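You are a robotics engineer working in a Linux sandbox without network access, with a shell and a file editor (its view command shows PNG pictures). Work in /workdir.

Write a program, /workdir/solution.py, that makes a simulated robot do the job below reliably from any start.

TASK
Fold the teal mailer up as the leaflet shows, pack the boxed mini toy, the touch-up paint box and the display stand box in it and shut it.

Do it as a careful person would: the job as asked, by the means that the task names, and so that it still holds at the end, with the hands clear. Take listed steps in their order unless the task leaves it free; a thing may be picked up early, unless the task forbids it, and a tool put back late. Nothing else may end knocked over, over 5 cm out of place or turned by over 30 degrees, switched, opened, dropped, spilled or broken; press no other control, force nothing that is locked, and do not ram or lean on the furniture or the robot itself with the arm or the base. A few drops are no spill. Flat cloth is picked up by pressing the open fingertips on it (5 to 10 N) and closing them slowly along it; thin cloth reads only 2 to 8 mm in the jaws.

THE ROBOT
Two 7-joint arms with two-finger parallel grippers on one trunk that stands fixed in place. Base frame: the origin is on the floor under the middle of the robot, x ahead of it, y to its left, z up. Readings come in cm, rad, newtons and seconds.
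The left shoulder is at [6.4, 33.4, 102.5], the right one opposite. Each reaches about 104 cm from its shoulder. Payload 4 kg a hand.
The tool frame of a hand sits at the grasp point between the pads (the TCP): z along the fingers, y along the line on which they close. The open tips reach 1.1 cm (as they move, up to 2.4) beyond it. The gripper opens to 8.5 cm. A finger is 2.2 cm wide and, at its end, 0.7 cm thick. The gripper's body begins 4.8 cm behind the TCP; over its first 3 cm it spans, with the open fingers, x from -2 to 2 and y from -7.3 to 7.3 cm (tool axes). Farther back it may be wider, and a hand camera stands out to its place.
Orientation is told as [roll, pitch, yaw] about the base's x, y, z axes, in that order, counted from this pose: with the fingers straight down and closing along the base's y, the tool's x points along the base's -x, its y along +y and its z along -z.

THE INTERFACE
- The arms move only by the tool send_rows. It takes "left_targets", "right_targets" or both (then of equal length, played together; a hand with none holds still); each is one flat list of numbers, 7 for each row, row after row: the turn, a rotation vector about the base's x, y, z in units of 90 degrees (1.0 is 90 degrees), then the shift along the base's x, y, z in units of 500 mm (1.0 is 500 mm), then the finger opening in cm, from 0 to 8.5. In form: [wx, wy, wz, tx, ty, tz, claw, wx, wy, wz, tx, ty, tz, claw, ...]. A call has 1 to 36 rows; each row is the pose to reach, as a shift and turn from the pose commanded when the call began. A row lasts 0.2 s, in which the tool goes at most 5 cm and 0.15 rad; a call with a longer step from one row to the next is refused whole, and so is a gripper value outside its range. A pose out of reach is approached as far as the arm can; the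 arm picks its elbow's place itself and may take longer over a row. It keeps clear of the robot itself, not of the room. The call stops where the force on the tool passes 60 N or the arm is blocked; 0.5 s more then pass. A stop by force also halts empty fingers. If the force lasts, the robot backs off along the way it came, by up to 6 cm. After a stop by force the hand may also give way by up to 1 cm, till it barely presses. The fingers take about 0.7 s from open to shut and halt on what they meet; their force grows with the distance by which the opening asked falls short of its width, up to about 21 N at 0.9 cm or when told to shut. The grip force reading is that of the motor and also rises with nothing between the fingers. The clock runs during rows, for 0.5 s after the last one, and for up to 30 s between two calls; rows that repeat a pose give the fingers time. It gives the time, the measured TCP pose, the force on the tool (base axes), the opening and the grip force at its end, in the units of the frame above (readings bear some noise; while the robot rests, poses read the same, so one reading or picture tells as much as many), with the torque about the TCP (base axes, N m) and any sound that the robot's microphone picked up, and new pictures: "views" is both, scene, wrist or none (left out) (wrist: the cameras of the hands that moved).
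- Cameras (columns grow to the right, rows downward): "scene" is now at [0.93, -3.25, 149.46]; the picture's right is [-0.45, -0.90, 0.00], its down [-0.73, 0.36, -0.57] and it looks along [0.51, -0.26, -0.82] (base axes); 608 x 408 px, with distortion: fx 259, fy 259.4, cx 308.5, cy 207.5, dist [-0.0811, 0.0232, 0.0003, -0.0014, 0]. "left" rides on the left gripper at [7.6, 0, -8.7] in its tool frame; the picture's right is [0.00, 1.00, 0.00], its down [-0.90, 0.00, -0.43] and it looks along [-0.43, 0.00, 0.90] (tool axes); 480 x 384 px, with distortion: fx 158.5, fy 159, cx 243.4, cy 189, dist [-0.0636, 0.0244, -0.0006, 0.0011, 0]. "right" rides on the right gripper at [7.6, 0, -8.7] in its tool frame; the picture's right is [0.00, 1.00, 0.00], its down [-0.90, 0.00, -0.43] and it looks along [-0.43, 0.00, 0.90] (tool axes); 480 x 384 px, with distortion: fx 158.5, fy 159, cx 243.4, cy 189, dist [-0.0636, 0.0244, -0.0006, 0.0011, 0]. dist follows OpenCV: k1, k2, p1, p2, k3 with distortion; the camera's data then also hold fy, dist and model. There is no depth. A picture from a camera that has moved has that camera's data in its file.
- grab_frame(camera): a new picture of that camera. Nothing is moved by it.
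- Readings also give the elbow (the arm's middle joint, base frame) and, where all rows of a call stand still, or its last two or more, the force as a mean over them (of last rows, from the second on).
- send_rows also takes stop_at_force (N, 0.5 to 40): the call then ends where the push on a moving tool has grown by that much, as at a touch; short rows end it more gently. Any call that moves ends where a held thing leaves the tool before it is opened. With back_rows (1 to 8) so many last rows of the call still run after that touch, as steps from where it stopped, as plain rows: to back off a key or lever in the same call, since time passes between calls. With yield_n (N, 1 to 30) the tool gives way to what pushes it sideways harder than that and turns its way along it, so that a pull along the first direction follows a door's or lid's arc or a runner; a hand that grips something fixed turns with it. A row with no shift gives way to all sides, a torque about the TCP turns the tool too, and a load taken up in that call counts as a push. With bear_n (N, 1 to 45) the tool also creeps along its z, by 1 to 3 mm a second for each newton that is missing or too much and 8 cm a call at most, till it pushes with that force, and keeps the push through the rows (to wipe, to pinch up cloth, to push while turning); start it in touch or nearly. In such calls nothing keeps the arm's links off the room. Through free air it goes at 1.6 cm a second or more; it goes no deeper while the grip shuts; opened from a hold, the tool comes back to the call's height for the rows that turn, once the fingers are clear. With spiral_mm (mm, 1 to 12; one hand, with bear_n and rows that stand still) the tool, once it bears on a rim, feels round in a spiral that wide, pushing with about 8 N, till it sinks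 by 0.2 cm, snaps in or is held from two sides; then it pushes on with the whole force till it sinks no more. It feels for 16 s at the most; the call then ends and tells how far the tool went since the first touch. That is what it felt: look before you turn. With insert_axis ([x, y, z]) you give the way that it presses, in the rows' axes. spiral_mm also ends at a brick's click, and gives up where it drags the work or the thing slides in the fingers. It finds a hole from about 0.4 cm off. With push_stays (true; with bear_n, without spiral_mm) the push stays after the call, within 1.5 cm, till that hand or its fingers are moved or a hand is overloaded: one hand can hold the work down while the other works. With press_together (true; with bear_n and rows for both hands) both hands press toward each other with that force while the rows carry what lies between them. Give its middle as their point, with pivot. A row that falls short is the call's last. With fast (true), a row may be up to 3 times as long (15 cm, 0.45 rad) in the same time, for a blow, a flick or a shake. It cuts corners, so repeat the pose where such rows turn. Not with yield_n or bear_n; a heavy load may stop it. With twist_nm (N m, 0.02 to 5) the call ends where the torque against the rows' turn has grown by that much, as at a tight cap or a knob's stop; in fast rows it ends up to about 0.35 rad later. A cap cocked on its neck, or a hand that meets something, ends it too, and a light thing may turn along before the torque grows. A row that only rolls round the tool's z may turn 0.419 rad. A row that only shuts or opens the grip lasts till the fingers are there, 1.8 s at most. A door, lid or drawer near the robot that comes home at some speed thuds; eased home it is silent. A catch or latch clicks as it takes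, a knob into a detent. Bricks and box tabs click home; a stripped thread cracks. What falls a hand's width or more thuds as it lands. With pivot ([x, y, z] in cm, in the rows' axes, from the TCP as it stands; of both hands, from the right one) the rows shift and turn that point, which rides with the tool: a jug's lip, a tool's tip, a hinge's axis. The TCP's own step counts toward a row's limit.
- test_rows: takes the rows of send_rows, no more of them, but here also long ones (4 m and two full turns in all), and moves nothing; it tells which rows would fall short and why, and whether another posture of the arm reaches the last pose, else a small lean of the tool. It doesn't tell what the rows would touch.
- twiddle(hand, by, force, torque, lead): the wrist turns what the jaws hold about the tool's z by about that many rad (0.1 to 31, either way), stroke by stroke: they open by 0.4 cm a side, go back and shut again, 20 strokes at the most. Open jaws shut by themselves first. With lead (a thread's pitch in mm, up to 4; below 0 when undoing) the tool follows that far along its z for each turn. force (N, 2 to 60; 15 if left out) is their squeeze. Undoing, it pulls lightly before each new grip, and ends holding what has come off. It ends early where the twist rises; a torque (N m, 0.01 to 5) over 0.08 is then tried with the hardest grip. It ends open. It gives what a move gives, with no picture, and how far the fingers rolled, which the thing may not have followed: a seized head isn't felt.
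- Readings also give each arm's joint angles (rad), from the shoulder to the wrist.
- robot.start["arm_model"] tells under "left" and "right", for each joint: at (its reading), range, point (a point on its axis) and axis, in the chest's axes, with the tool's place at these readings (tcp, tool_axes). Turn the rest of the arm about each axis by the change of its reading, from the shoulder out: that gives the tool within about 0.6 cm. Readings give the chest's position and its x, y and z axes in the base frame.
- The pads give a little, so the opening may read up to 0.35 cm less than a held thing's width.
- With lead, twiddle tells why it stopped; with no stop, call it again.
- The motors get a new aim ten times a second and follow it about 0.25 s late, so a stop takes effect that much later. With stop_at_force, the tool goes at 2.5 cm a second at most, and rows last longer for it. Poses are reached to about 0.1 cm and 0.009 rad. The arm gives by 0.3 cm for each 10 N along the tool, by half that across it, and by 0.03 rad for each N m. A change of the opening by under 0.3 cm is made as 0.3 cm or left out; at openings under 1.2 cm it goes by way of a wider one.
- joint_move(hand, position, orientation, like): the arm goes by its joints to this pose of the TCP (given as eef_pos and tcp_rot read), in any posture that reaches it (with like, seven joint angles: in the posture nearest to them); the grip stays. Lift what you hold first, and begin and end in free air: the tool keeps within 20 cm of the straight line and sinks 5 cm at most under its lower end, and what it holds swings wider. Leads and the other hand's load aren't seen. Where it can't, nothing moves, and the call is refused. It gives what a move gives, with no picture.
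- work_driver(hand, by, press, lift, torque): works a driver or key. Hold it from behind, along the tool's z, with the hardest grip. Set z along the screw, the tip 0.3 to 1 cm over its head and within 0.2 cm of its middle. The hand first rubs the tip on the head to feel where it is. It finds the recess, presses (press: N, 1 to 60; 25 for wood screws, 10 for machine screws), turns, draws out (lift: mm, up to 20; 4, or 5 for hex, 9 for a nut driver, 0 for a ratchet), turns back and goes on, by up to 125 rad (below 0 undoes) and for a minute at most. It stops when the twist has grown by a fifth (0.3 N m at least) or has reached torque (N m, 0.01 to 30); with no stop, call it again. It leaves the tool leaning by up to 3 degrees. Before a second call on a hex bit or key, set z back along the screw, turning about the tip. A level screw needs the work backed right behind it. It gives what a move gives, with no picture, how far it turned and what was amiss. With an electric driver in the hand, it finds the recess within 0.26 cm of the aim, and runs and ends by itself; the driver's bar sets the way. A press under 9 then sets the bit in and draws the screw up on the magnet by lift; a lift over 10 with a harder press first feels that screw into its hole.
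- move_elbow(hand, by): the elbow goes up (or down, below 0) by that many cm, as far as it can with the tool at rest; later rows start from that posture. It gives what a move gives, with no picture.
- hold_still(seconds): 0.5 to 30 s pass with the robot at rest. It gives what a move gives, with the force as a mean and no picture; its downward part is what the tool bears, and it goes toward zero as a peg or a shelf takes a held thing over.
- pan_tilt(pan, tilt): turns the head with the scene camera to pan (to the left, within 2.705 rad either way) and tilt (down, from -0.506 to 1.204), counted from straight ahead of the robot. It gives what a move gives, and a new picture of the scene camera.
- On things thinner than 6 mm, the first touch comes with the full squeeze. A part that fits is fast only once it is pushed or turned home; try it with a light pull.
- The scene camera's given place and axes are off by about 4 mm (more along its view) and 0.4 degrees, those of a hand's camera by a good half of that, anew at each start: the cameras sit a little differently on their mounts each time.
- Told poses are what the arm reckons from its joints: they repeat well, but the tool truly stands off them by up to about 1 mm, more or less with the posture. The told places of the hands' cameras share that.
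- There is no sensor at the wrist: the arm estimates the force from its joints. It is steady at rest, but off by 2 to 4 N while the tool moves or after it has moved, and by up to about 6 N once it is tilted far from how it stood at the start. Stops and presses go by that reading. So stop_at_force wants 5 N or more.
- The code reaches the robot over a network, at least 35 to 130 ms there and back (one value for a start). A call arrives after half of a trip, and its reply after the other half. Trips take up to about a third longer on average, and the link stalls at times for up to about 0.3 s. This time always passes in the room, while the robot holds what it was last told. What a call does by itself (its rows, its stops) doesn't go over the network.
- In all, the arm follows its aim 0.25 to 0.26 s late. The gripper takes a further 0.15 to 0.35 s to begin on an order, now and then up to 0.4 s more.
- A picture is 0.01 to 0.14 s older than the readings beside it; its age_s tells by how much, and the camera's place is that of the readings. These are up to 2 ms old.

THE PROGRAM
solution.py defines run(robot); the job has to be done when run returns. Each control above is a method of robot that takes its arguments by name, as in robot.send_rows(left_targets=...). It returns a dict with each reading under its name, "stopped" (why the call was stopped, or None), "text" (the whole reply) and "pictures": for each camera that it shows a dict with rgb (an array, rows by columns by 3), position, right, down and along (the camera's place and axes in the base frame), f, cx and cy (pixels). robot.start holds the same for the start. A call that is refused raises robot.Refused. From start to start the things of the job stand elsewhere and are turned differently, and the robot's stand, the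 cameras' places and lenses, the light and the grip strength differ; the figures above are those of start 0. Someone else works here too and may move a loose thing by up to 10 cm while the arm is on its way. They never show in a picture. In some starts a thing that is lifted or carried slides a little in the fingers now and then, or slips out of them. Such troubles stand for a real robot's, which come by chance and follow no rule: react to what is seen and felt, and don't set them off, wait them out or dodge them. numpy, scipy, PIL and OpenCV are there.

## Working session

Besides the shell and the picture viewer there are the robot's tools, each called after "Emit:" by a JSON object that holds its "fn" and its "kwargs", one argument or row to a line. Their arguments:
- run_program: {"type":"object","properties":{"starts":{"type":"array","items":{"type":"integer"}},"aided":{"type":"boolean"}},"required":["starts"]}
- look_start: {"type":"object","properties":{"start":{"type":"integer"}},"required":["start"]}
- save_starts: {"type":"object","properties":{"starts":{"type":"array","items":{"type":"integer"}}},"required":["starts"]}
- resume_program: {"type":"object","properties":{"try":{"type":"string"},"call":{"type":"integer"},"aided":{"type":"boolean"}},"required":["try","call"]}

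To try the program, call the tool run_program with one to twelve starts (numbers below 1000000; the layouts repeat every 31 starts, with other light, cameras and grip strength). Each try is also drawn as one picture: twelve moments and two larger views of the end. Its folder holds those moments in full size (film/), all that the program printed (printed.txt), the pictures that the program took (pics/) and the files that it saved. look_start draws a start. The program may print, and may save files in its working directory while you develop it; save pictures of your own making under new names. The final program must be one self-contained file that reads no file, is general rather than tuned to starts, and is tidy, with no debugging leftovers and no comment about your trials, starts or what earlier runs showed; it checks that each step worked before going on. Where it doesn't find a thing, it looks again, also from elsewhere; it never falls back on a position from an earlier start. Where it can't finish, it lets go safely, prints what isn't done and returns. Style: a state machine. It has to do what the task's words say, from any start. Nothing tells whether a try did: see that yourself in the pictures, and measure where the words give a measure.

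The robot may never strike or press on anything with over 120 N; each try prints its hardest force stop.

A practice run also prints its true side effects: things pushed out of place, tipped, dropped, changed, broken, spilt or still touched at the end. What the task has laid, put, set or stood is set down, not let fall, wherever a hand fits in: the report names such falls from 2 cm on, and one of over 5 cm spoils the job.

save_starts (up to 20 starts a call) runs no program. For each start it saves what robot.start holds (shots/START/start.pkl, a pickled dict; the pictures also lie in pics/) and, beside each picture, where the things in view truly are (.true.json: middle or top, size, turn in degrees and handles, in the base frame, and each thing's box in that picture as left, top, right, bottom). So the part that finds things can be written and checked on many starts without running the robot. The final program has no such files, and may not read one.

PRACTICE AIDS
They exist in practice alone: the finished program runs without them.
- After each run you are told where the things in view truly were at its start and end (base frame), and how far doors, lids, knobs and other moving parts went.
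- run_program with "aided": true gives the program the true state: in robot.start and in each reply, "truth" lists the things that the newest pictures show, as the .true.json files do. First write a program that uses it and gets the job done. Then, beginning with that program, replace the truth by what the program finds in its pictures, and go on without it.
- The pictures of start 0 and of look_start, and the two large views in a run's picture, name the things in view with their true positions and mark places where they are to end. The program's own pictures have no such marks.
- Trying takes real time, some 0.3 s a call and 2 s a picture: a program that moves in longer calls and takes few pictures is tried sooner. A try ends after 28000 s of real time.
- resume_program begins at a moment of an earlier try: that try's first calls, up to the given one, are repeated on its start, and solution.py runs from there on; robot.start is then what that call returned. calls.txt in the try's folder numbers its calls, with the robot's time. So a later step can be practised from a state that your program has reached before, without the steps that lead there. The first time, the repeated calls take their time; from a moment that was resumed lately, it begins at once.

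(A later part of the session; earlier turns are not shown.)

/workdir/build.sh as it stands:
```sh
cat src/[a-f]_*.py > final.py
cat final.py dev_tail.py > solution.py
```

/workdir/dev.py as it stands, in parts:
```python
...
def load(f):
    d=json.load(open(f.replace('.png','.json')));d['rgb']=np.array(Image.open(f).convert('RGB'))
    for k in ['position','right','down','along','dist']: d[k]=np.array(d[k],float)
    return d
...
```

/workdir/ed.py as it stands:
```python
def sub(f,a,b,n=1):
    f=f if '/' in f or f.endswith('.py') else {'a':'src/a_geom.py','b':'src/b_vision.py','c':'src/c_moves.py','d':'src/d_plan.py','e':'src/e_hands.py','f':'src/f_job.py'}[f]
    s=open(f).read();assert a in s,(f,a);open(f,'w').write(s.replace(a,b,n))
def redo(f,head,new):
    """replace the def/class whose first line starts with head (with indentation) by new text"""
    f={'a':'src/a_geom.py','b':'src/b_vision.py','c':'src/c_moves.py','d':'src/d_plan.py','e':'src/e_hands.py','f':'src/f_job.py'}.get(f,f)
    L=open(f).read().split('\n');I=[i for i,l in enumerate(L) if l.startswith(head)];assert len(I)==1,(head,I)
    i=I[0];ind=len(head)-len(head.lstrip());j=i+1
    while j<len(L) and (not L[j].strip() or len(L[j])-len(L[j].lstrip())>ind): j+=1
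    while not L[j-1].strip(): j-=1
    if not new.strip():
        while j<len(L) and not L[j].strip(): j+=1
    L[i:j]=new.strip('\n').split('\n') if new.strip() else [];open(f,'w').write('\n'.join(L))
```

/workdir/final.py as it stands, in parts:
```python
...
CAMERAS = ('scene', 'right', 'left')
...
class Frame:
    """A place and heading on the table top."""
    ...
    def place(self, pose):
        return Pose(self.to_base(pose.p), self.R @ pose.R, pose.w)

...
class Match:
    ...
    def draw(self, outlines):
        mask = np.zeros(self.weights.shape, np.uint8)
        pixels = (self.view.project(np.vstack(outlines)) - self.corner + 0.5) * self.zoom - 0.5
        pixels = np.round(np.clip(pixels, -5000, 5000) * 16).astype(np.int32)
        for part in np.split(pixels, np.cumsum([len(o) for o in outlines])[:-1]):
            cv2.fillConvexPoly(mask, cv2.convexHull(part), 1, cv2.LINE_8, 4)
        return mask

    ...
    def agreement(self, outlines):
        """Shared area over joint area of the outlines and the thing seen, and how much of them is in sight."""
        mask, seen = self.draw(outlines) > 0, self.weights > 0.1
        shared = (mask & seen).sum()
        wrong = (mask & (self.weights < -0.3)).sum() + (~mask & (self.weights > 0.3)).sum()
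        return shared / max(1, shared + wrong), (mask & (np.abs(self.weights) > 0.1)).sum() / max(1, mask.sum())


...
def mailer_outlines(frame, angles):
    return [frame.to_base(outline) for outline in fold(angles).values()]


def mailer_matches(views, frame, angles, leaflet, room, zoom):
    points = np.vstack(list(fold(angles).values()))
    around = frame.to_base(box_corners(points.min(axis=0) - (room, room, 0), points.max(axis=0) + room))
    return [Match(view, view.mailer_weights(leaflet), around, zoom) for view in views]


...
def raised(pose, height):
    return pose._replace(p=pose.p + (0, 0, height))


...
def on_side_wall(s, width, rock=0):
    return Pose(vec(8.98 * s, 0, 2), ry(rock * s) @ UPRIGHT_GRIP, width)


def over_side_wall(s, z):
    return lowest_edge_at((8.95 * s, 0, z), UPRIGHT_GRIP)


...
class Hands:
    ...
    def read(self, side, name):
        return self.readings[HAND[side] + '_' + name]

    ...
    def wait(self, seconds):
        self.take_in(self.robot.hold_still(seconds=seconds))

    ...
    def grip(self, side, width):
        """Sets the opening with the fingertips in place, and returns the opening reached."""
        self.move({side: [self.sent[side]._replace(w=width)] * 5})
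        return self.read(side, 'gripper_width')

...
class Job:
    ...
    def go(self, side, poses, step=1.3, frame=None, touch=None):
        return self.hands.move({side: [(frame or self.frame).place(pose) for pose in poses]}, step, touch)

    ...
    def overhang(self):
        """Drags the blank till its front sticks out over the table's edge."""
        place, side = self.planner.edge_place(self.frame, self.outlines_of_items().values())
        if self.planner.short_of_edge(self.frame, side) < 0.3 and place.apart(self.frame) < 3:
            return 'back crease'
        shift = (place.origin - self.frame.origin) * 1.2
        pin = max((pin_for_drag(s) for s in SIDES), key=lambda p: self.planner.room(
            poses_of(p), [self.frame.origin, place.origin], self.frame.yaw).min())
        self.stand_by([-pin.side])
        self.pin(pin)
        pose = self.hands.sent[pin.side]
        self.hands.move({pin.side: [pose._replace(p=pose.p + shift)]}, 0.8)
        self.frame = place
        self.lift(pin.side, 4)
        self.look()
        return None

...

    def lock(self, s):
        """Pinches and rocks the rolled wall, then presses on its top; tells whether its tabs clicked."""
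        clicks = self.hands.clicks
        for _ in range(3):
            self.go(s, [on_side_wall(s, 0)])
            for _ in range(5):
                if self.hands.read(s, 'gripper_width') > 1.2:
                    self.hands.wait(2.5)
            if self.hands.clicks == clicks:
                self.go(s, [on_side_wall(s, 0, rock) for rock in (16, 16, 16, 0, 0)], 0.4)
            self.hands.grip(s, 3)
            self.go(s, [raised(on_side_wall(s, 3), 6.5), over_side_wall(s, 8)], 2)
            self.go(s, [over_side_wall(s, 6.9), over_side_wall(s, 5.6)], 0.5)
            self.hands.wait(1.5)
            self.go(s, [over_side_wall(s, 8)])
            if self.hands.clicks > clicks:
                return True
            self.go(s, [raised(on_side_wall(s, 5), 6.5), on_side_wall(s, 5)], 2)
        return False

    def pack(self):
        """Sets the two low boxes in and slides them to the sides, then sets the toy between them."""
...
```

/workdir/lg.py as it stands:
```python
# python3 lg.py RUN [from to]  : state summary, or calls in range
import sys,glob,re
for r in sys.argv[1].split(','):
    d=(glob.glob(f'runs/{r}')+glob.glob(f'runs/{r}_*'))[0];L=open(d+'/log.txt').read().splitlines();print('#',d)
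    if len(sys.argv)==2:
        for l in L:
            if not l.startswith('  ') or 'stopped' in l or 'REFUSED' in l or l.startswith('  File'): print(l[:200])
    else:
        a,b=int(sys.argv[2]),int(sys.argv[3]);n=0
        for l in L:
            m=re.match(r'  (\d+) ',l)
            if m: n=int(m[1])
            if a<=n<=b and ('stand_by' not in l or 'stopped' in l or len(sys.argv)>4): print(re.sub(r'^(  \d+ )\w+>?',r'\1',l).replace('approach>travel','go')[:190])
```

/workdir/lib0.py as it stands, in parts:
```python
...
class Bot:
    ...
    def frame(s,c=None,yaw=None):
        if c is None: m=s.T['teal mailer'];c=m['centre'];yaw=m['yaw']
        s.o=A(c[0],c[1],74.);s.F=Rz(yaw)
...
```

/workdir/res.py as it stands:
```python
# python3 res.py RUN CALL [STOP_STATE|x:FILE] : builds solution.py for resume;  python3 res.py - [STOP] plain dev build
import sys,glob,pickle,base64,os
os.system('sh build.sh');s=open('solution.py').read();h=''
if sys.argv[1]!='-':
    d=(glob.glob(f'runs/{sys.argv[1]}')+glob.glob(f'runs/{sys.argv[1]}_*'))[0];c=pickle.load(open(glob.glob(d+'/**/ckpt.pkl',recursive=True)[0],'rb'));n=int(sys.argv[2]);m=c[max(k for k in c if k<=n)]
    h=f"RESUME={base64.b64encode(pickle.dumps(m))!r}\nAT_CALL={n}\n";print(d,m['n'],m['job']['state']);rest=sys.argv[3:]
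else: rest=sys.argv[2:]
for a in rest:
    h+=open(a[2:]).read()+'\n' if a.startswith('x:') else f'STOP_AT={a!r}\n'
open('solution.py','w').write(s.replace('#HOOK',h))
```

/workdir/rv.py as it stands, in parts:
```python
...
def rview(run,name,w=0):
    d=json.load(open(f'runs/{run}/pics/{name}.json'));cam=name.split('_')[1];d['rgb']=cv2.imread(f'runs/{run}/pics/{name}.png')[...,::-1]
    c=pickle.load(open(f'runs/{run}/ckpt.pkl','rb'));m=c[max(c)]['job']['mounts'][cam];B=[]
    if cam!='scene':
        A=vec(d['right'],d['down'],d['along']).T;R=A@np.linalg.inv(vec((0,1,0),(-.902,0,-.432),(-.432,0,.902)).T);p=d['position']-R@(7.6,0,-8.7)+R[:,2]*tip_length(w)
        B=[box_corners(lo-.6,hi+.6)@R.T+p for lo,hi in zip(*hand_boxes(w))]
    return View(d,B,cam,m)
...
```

```bash
cd /workdir
python3 - <<'E'
from ed import *
redo('f','    def lock(','''
    def lock(self, s):
        """Pinches the rolled wall and rocks it till its tabs have slid over their slots, then presses on
        its top; tells whether the tabs clicked."""
        clicks = self.hands.clicks
        for depth in (1.3, 1.9, 2.5):
            self.go(s, [on_side_wall(s, 0)])
            for rock in (8, 8, 10, 12, 14, 16):
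                if self.hands.read(s, 'gripper_width') > 1.15:
                    self.go(s, [on_side_wall(s, 0, share * rock) for share in (1, -1, -1, 0, 0)], 0.4)
            self.go(s, [on_side_wall(s, 0, rock) for rock in (16, 16, 0, 0)], 0.4)
            self.hands.grip(s, 3)
            self.go(s, [raised(on_side_wall(s, 3), 6.5), over_side_wall(s, 8)], 2)
            self.go(s, [over_side_wall(s, 6.9), over_side_wall(s, 6.9 - depth)], 0.5)
            self.hands.wait(1.5)
            self.go(s, [over_side_wall(s, 8)])
            if self.hands.clicks > clicks:
                return True
            self.go(s, [raised(on_side_wall(s, 5), 6.5), on_side_wall(s, 5)], 2)
        return False
''')
sub('f',"shift = (place.origin - self.frame.origin) * 1.2","shift = (place.origin - self.frame.origin) * 1.3")
E
python3 res.py 042_start21 315
```

```text
runs/042_start21 315 side walls
```

Emit:
{"fn": "resume_program", "kwargs": {
  "try": "runs/042_start21",
  "call": 315,
  "aided": true
}}

```text
start 21: the program ran to its end; ended at 977 s after 174 calls; force stops 0; side effects: none; picture: runs/043_start21/film.png
truly, at the start (base frame, cm): teal mailer middle [55.5, 1.6, 74.1], turned -72.0 degrees; boxed mini toy middle [82.6, 28.8, 75.3], turned -33.0 degrees; teal mailer inside top [55.9, 1.7, 74.3], turned -72.0 degrees; touch-up paint box middle [80.9, -13.9, 74.9], turned -131.0 degrees; display stand box middle [72.6, -19.1, 74.8], turned 2.0 degrees; teal mailer right front ear middle [50.4, -12.4, 74.1], turned to -0.0 degrees (shut 90.0, open 0.0); teal mailer right inner wall middle [61.4, -16.9, 74.1], turned to 0.0 degrees (shut 90.0, open 0.0); teal mailer right wall top middle [60.4, -13.6, 74.1], turned to 0.0 degrees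 (shut 90.0, open 0.0); teal mailer right outer wall middle [59.3, -10.3, 74.1], turned to 0.0 degrees (shut 90.0, open 0.0); teal mailer front wall middle [46.7, -1.2, 74.1], turned to 0.0 degrees (shut 90.0, open 0.0); teal mailer left front ear middle [43.2, 10.0, 74.1], turned to -0.0 degrees (shut 90.0, open 0.0); teal mailer left inner wall middle [49.6, 20.1, 74.1], turned to 0.0 degrees (shut 90.0, open 0.0); teal mailer right back ear middle [67.8, -6.8, 74.1], turned to 0.0 degrees (shut 90.0, open 0.0); teal mailer left wall top middle [50.6, 16.8, 74.1], turned to 0.0 degrees (shut 90.0, open 0.0); teal mailer left outer wall middle [51.7, 13.5, 74.1], turned to 0.0 degrees (shut 90.0, open 0.0); teal mailer left back ear middle [60.7, 15.6, 74.1], turned to 0.0 degrees (shut 90.0, open 0.0)
truly, at the end (base frame, cm): teal mailer left wall top middle [51.8, 11.0, 80.5], turned to 81.0 degrees (shut 90.0, open 0.0); teal mailer right wall top middle [57.3, -6.1, 80.5], turned to 88.7 degrees (shut 90.0, open 0.0); teal mailer left outer wall middle [51.7, 11.4, 77.3], turned to 89.6 degrees (shut 90.0, open 0.0); teal mailer left lid wing middle [52.0, 10.3, 78.0], turned to 89.0 degrees (shut 90.0, open 0.0); teal mailer left inner wall middle [52.0, 10.7, 77.5], turned to 98.3 degrees (shut 90.0, open 0.0); teal mailer right outer wall middle [57.4, -6.5, 77.3], turned to 89.6 degrees (shut 90.0, open 0.0); teal mailer right lid wing middle [57.1, -5.4, 78.0], turned to 89.0 degrees (shut 90.0, open 0.0); teal mailer right inner wall middle [57.2, -5.8, 77.4], turned to 90.6 degrees (shut 90.0, open 0.0); teal mailer lid middle [54.6, 2.5, 80.4], turned to 89.6 degrees (shut 90.0, open 0.0); teal mailer tuck flap middle [49.0, 0.7, 77.5], turned to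 90.1 degrees (shut 90.0, open 0.0); teal mailer front wall middle [48.7, 0.6, 77.3], turned to 89.1 degrees (shut 90.0, open 0.0); teal mailer back wall middle [60.4, 4.3, 77.3], turned to 91.2 degrees (shut 90.0, open 0.0)
truly, parts that move: teal mailer right front ear turns from 90 (shut) to 0 (open) degrees: -0 at the start, -0 to 90 on the way, 89.5 at the end; teal mailer right inner wall turns from 90 (shut) to 0 (open) degrees: 0 at the start, 0 to 98.8 on the way, 90.6 at the end; teal mailer right wall top turns from 90 (shut) to 0 (open) degrees: 0 at the start, -0.2 to 97.8 on the way, 88.7 at the end; teal mailer right outer wall turns from 90 (shut) to 0 (open) degrees: 0 at the start, 0 to 90.4 on the way, 89.6 at the end; teal mailer front wall turns from 90 (shut) to 0 (open) degrees: 0 at the start, 0 to 91.4 on the way, 89.1 at the end; teal mailer left front ear turns from 90 (shut) to 0 (open) degrees: -0 at the start, -0 to 90 on the way, 89.6 at the end; teal mailer left inner wall turns from 90 (shut) to 0 (open) degrees: 0 at the start, 0 to 102.2 on the way, 98.3 at the end; teal mailer right back ear turns from 90 (shut) to 0 (open) degrees: 0 at the start, 0 to 90 on the way, 89.6 at the end
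pack: the item has slipped out of the fingers
wings: the mailer does not look as it should
recovering: the mailer does not look as it should
flap: the mailer does not look as it should
recovering: the mailer does not look as it should
The mailer is folded, packed and shut.
```

```bash
cd /workdir && python3 lg.py 043_start21; python3 lg.py 043_start21 315 400
```

```text
# runs/043_start21
== pack 315-332 t658 M(54.3 1.9 -75) err[0.0 0.2] 0.6 fit0.96 lid=0/0 tL=90/81 mini[-0.4 0.1]3 paint[0.3 -0.1]7 stand@[4.8 1.0 1.1]9
  345 pack>put_down r5 p[-2.2 0.4 1.4] F[2 -1 0] w3.54 stopped in row 5 (right hand): the force on the tool changed by as much as was asked; the commanded pose now lies on the row's line, as far along
== pack 332-350 t701 M(54.3 1.9 -75) err[0.2 0.1] 0.5 fit0.92 lid=0/0 tL=90/81 mini[-0.5 0.0]5 stand@[4.8 0.9 1.1]9 paint@[-4.9 0.8 1.2]-7
  360 pack>carry>travel l29 p[-21.7 -3.2 14.0] F[-1 -3 1] w3.33 stopped in row 24 (left hand): the held thing left the tool; the commanded pose is now the measured one heard: thud
!! pack 361 Trouble('the item has slipped out of the fingers')
== pack 350-361 t729 M(54.3 1.9 -76) err[0.1 0.1] 0.4 fit0.88 lid=0/0 tL=90/81 stand@[4.8 0.9 1.1]9 paint@[-4.9 0.8 1.2]-7
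== pack 370-385 t769 M(54.4 1.9 -76) err[0.1 0.1] 0.4 fit0.88 lid=0/0 tL=90/81 stand@[4.9 0.8 1.1]9 paint@[-5.1 0.9 1.2]-8 mini@[0.0 0.6 1.6]1
== lid place 385-389 t775 M(54.4 2.0 -76) err[0.1 0.2] 0.3 fit0.81 lid=0/0 tL=90/81 stand@[4.9 0.8 1.1]9 paint@[-5.1 0.9 1.2]-8 mini@[0.0 0.6 1.6]1
== wings 389-407 t809 M(54.6 2.1 -74) err[0.0 0.2] 0.8 fit0.80 lid=-1/-1 wR=85/82
!! wings 428 Trouble('the mailer does not look as it should')
== wings 407-428 t847 M(54.8 2.0 -73) err[0.3 0.1] 0.8 fit0.79 lid=-1/-1 wL=83/83
!! flap 462 Trouble('the mailer does not look as it should')
== flap 437-462 t912 M(54.9 2.0 -72) err[0.3 0.0] 1.7 fit0.71 lid=-1/1 flap=54/51
== shut 471-489 t977 M(54.5 2.3 -72) err[0.2 -0.1] 0.1 fit0.83 lid=90/90
real 619 s
# runs/043_start21
  319 pick>travel r18 p[26.4 12.2 5.8] F[1 -0 0] w7.07
  321 pick r7 p[25.0 12.5 0.6] F[-0 -1 0] w7.07
  322 pick>grip r7 p[25.0 12.6 0.7] F[1 -1 0] w3.54
  323 pick r4 p[25.0 12.6 4.0] F[-0 -1 -0] w3.54
  324 carry>travel r16 p[16.9 -2.0 4.1] F[1 -1 0] w3.54
  326  r13 p[2.1 0.4 3.4] F[1 -0 -1] w3.54
  327 put_down r5 p[2.1 0.3 0.9] F[0 -1 -0] w3.54
  328 put_down>grip r5 p[2.1 0.3 0.8] F[1 -1 0] w4.32
  329 put_down r4 p[2.2 0.3 3.8] F[-1 -1 1] w4.32
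  330  r9 p[-1.7 0.4 0.9] F[1 -1 0] w0.00
  331  r10 p[1.1 0.4 1.0] F[1 -2 0] w0.00
  332 lift r3 p[1.2 0.3 9.8] F[1 -1 -1] w0.00
== pack 315-332 t658 M(54.3 1.9 -75) err[0.0 0.2] 0.6 fit0.96 lid=0/0 tL=90/81 mini[-0.4 0.1]3 paint[0.3 -0.1]7 stand@[4.8 1.0 1.1]9
  337 pick>travel r29 p[21.0 21.0 5.9] F[1 -1 -1] w7.07
  339 pick r8 p[21.9 21.8 0.7] F[0 -0 -0] w7.07
  340 pick>grip r7 p[21.8 21.7 0.8] F[1 -0 -1] w3.54
  341 pick r4 p[21.8 21.7 4.0] F[1 -1 -1] w3.54
  342 carry>travel r23 p[16.9 -2.0 4.0] F[0 -1 -1] w3.54
  344  r16 p[-2.3 0.3 3.5] F[2 -1 -1] w3.54
  345 put_down r5 p[-2.2 0.4 1.4] F[2 -1 0] w3.54 stopped in row 5 (right hand): the force on the tool changed by as much as was asked; the commanded pose now lies on the row's line, as far 
  346 put_down>grip r5 p[-2.3 0.4 1.3] F[1 -0 -0] w4.32
  347 put_down r4 p[-2.3 0.4 4.4] F[0 -1 -1] w4.32
  348  r9 p[1.5 0.4 1.0] F[-1 -1 0] w0.00
  349  r10 p[-1.2 0.4 1.0] F[1 -1 -1] w0.00
  350 lift r3 p[-1.3 0.4 9.9] F[1 -0 -0] w0.00
== pack 332-350 t701 M(54.3 1.9 -75) err[0.2 0.1] 0.5 fit0.92 lid=0/0 tL=90/81 mini[-0.5 0.0]5 stand@[4.8 0.9 1.1]9 paint@[-4.9 0.8 1.2]-7
  355 pick>travel l30 p[-18.1 32.6 6.5] F[2 -3 3] w7.68
  357 pick l7 p[-19.0 34.0 1.3] F[0 -1 3] w7.68
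  358 pick>grip l7 p[-18.9 34.0 1.4] F[1 -2 1] w4.11
  359 pick l4 p[-19.0 34.1 4.6] F[1 -1 0] w4.11
  360 carry>travel l29 p[-21.7 -3.2 14.0] F[-1 -3 1] w3.33 stopped in row 24 (left hand): the held thing left the tool; the commanded pose is now the measured one heard: thud
  361 carry>travel l5 p[-17.0 -2.0 4.6] F[-0 -1 0] w3.33
!! pack 361 Trouble('the item has slipped out of the fingers')
== pack 350-361 t729 M(54.3 1.9 -76) err[0.1 0.1] 0.4 fit0.88 lid=0/0 tL=90/81 stand@[4.8 0.9 1.1]9 paint@[-4.9 0.8 1.2]-7
  362 put_down>grip l6 p[-17.0 -2.0 4.6] F[-0 -1 1] w6.19
  363 put_down l4 p[-17.0 -2.0 7.6] F[-1 -1 1] w6.19
  364 let_go>grip l6 p[-17.0 -2.0 7.5] F[0 0 3] w8.53
  365 let_go l4 p[-17.0 -4.2 13.1] F[-1 0 -0] w8.53
  366 let_go>lift l1 p[-17.0 -4.2 13.1] F[-1 0 -0] w8.53
  374 pick>travel l21 p[-25.1 -4.1 6.5] F[-1 -1 3] w7.72
  376 pick l7 p[-25.2 -2.5 1.2] F[-0 -2 3] w7.72
  377 pick>grip l7 p[-25.2 -2.6 1.4] F[-1 -1 0] w4.11
  378 pick l4 p[-25.2 -2.6 4.6] F[-1 -2 -1] w4.11
  379 carry>travel l5 p[-17.0 -2.0 4.6] F[-1 -2 -0] w4.11
  381  l15 p[-0.0 0.4 4.1] F[1 -0 1] w4.11
  382 put_down l5 p[-0.0 0.3 1.5] F[-1 0 2] w4.11
  383 put_down>grip l5 p[0.0 0.4 1.5] F[-1 1 2] w4.59
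  384 put_down l4 p[-0.0 0.4 4.5] F[-1 1 -2] w4.59
  385 lift l2 p[0.0 0.4 10.0] F[1 -0 -0] w4.59
== pack 370-385 t769 M(54.4 1.9 -76) err[0.1 0.1] 0.4 fit0.88 lid=0/0 tL=90/81 stand@[4.9 0.8 1.1]9 paint@[-5.1 0.9 1.2]-8 mini@[0.0 0.6 1.6]1
== lid place 385-389 t775 M(54.4 2.0 -76) err[0.1 0.2] 0.3 fit0.81 lid=0/0 tL=90/81 stand@[4.9 0.8 1.1]9 paint@[-5.1 0.9 1.2]-8 mini@[0.0 0.6 1.6]1
  390 hold_front_wall>go l10 p[-3.7 -6.1 11.5] F[-1 0 2] w4.56
  392 hold_front_wall>go l3 p[-3.8 -6.0 8.5] F[-2 -1 3] w4.56
  393 hold_front_wall l6 p[-3.7 -6.2 4.0] F[-1 1 2] w0.31
  394 hold_front_wall>grip l5 p[-3.8 -6.3 4.0] F[-2 1 3] w0.27
  395 stroke>go r12 p[15.9 10.1 11.2] F[-1 -1 1] w0.00
  396 stroke r19 p[5.2 3.4 11.2] F[3 -2 0] w0.00
  397 stroke>wait r0 p[5.2 3.5 11.2] F[2 -1 0] w0.00 l0 p[-3.7 -6.2 4.0] F[-2 2 2] w0.31
  398 stroke r11 p[13.3 0.3 11.2] F[-1 -0 1] w0.00
  399 release_front_wall l10 p[-3.8 -6.1 10.0] F[0 2 1] w4.49
```

View /workdir/runs/043_start21/film.png

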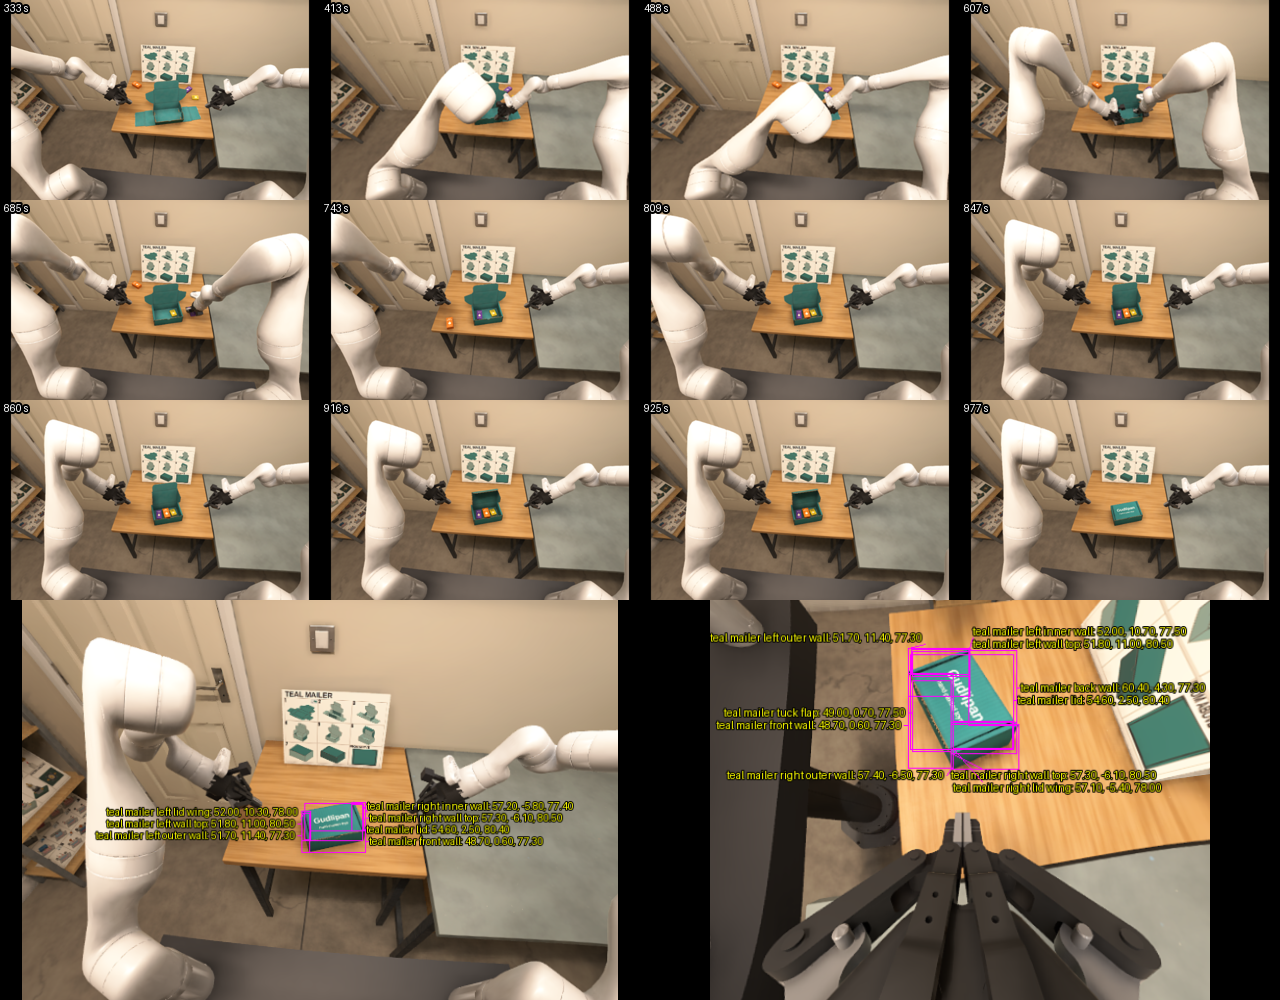

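```bash
cd /workdir && cat rv.py; ls runs/043_start21/pics | tail -30 | tr '\n' ' '; python3 lg.py 043_start21 400 490 | cut -c1-150
```

```text
# helpers: load a run's picture as a View
import glob,pickle,json,numpy as np
np.set_printoptions(suppress=True,linewidth=200,precision=2)
for f in sorted(glob.glob('src/[a-f]_*.py')): exec(compile(open(f).read(),f,'exec'))
def rview(run,name,w=0):
    d=json.load(open(f'runs/{run}/pics/{name}.json'));cam=name.split('_')[1];d['rgb']=cv2.imread(f'runs/{run}/pics/{name}.png')[...,::-1]
    c=pickle.load(open(f'runs/{run}/ckpt.pkl','rb'));m=c[max(c)]['job']['mounts'][cam];B=[]
    if cam!='scene':
        A=vec(d['right'],d['down'],d['along']).T;R=A@np.linalg.inv(vec((0,1,0),(-.902,0,-.432),(-.432,0,.902)).T);p=d['position']-R@(7.6,0,-8.7)+R[:,2]*tip_length(w)
        B=[box_corners(lo-.6,hi+.6)@R.T+p for lo,hi in zip(*hand_boxes(w))]
    return View(d,B,cam,m)
def rtruth(run,name):
    p=f'runs/{run}/pics/{name}.true.json'
    return {t['name']:t for t in json.load(open(p))['things']}
508_right.json 508_right.png 509_left.json 509_left.png 510_scene.json 510_scene.png 511_right.json 511_right.png 512_left.json 512_left.png 513_scene.json 513_scene.png 514_right.json 514_right.png 515_left.json 515_left.png 516_scene.json 516_scene.png 517_right.json 517_right.png 518_left.json 518_left.png 520_scene.json 520_scene.png 534_scene.json 534_scene.png 535_right.json 535_right.png 536_left.json 536_left.png # runs/043_start21
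== wings 389-407 t809 M(54.6 2.1 -74) err[0.0 0.2] 0.8 fit0.80 lid=-1/-1 wR=85/82
  408 hold_front_wall>go r13 p[3.7 -6.0 11.4] F[-1 0 2] w4.49
  410 hold_front_wall>go r3 p[3.7 -6.0 8.4] F[-1 -0 1] w4.49
  411 hold_front_wall r6 p[3.7 -6.2 4.0] F[-0 -0 1] w0.27
  412 hold_front_wall>grip r5 p[3.6 -6.2 3.9] F[-1 -0 1] w0.27
  413 stroke>go l10 p[-15.9 10.1 11.3] F[-2 1 1] w0.00
  414 stroke l19 p[-5.3 3.4 11.3] F[-2 -1 1] w0.00
  415 stroke>wait r0 p[3.7 -6.2 4.0] F[1 -1 2] w0.31 l0 p[-5.2 3.4 11.3] F[-2 -1 0] w0.00 Q[1.2 0.8 0.9 2.4 -2.9 0.8 2.8]
  416 stroke l11 p[-13.4 0.4 11.3] F[-1 3 1] w0.00
  417 release_front_wall r10 p[3.7 -6.0 10.0] F[-1 -1 0] w4.49
!! wings 428 Trouble('the mailer does not look as it should')
== wings 407-428 t847 M(54.8 2.0 -73) err[0.3 0.1] 0.8 fit0.79 lid=-1/-1 wL=83/83
  438 hold_front_wall>go l23 p[-3.7 -6.0 11.4] F[-2 -0 2] w4.45
  440 hold_front_wall>go l3 p[-3.7 -6.1 8.5] F[0 1 1] w4.45
  441 hold_front_wall l6 p[-3.7 -6.2 4.0] F[-0 -0 0] w0.27
  442 hold_front_wall>grip l5 p[-3.7 -6.2 4.0] F[-0 -0 0] w0.27
  443 go r17 p[3.5 6.5 26.2] F[-0 -1 0] w4.96
  444  r6 p[3.5 6.4 20.8] F[-1 -0 1] w0.27
  445 grip r5 p[3.5 6.4 20.8] F[-1 -0 1] w0.27
  446  r19 p[3.5 5.2 18.6] F[-1 -3 4] w0.27
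  447 wait r0 p[3.5 5.2 18.6] F[-1 -2 4] w0.27 l0 p[-3.7 -6.2 4.0] F[-0 2 2] w0.27
  448  r6 p[3.5 4.1 19.7] F[-1 -1 3] w0.31
  449 grip r7 p[3.5 4.1 19.7] F[-0 -1 0] w4.01
  450  r4 p[3.5 -1.3 23.2] F[-1 -0 0] w4.01
  452 release_front_wall l10 p[-3.7 -6.0 10.0] F[1 -1 0] w4.49
!! flap 462 Trouble('the mailer does not look as it should')
== flap 437-462 t912 M(54.9 2.0 -72) err[0.3 0.0] 1.7 fit0.71 lid=-1/1 flap=54/51
  472 go r14 p[10.2 -2.0 10.0] F[0 0 1] w2.96
  474 go r17 p[10.3 -2.0 7.0] F[-1 -0 2] w2.96
  475  r5 p[10.3 -2.0 5.3] F[-0 -2 8] w3.09
  476 go l23 p[-3.0 7.0 23.5] F[-1 -0 1] w5.95
  477  l22 p[-3.0 -2.4 9.5] F[-2 -4 9] w5.37
  478  l4 p[-3.0 -2.6 8.0] F[-0 -1 4] w5.71
  479  l2 p[-3.1 -3.8 7.8] F[0 1 4] w8.02
  480  l7 p[-3.1 -5.7 5.7] F[-0 1 5] w8.09
  481 wait r0 p[10.3 -1.9 5.3] F[-0 -1 8] w3.09 l0 p[-3.1 -5.7 5.6] F[-0 1 5] w8.09
  482 lift l3 p[-3.0 -5.7 14.0] F[-1 2 -1] w7.99
  483 lift r3 p[10.3 -2.0 11.9] F[-0 -1 0] w2.96
== shut 471-489 t977 M(54.5 2.3 -72) err[0.2 -0.1] 0.1 fit0.83 lid=90/90
real 619 s
```

```bash
cd /workdir && cat > t.py <<'E'
from rv import *
c=pickle.load(open('runs/043_start21/ckpt.pkl','rb'));print(sorted(c))
out=[]
for n,key in ((516,471),(534,489)):
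    j=c[key]['job'];fr=Frame(*j['frame'][1:]);row=[]
    for k,cam in enumerate(CAMERAS):
        v=rview('043_start21',f'{n+k}_{cam}');m=mailer_matches([v],fr,j['angles'],None,3,2)[0];o=mailer_outlines(fr,j['angles'])
        mask=m.draw(o);h,w=mask.shape
        img=cv2.resize(v.rgb[m.corner[1]:m.corner[1]+h//2,m.corner[0]:m.corner[0]+w//2],(w,h)).astype(np.uint8)
        W=np.dstack([(m.weights*127+127).astype(np.uint8)]*3);cs=cv2.findContours(mask,cv2.RETR_LIST,1)[0];cv2.drawContours(W,cs,-1,(255,0,0),1)
        row+=[cv2.resize(x,(210,240)) for x in (img,W)];print(cam,m.agreement(o))
    out.append(np.hstack(row))
cv2.imwrite('tmp/a.png',np.vstack(out)[...,::-1])
E
python3 t.py
```

```text
[315, 332, 350, 370, 385, 389, 407, 437, 471, 489]
scene (np.float64(0.6046290236211103), np.float64(0.9714715697179873))
right (np.float64(0.5993355754244934), np.float64(0.9846177830899547))
left (np.float64(0.6899332295155407), np.float64(0.9874172982076266))
scene (np.float64(0.8339430218379337), np.float64(0.9620985231849634))
right (np.float64(0.8481075170200008), np.float64(0.9787284490058599))
left (np.float64(0.877511961722488), np.float64(0.9802384162350103))
```

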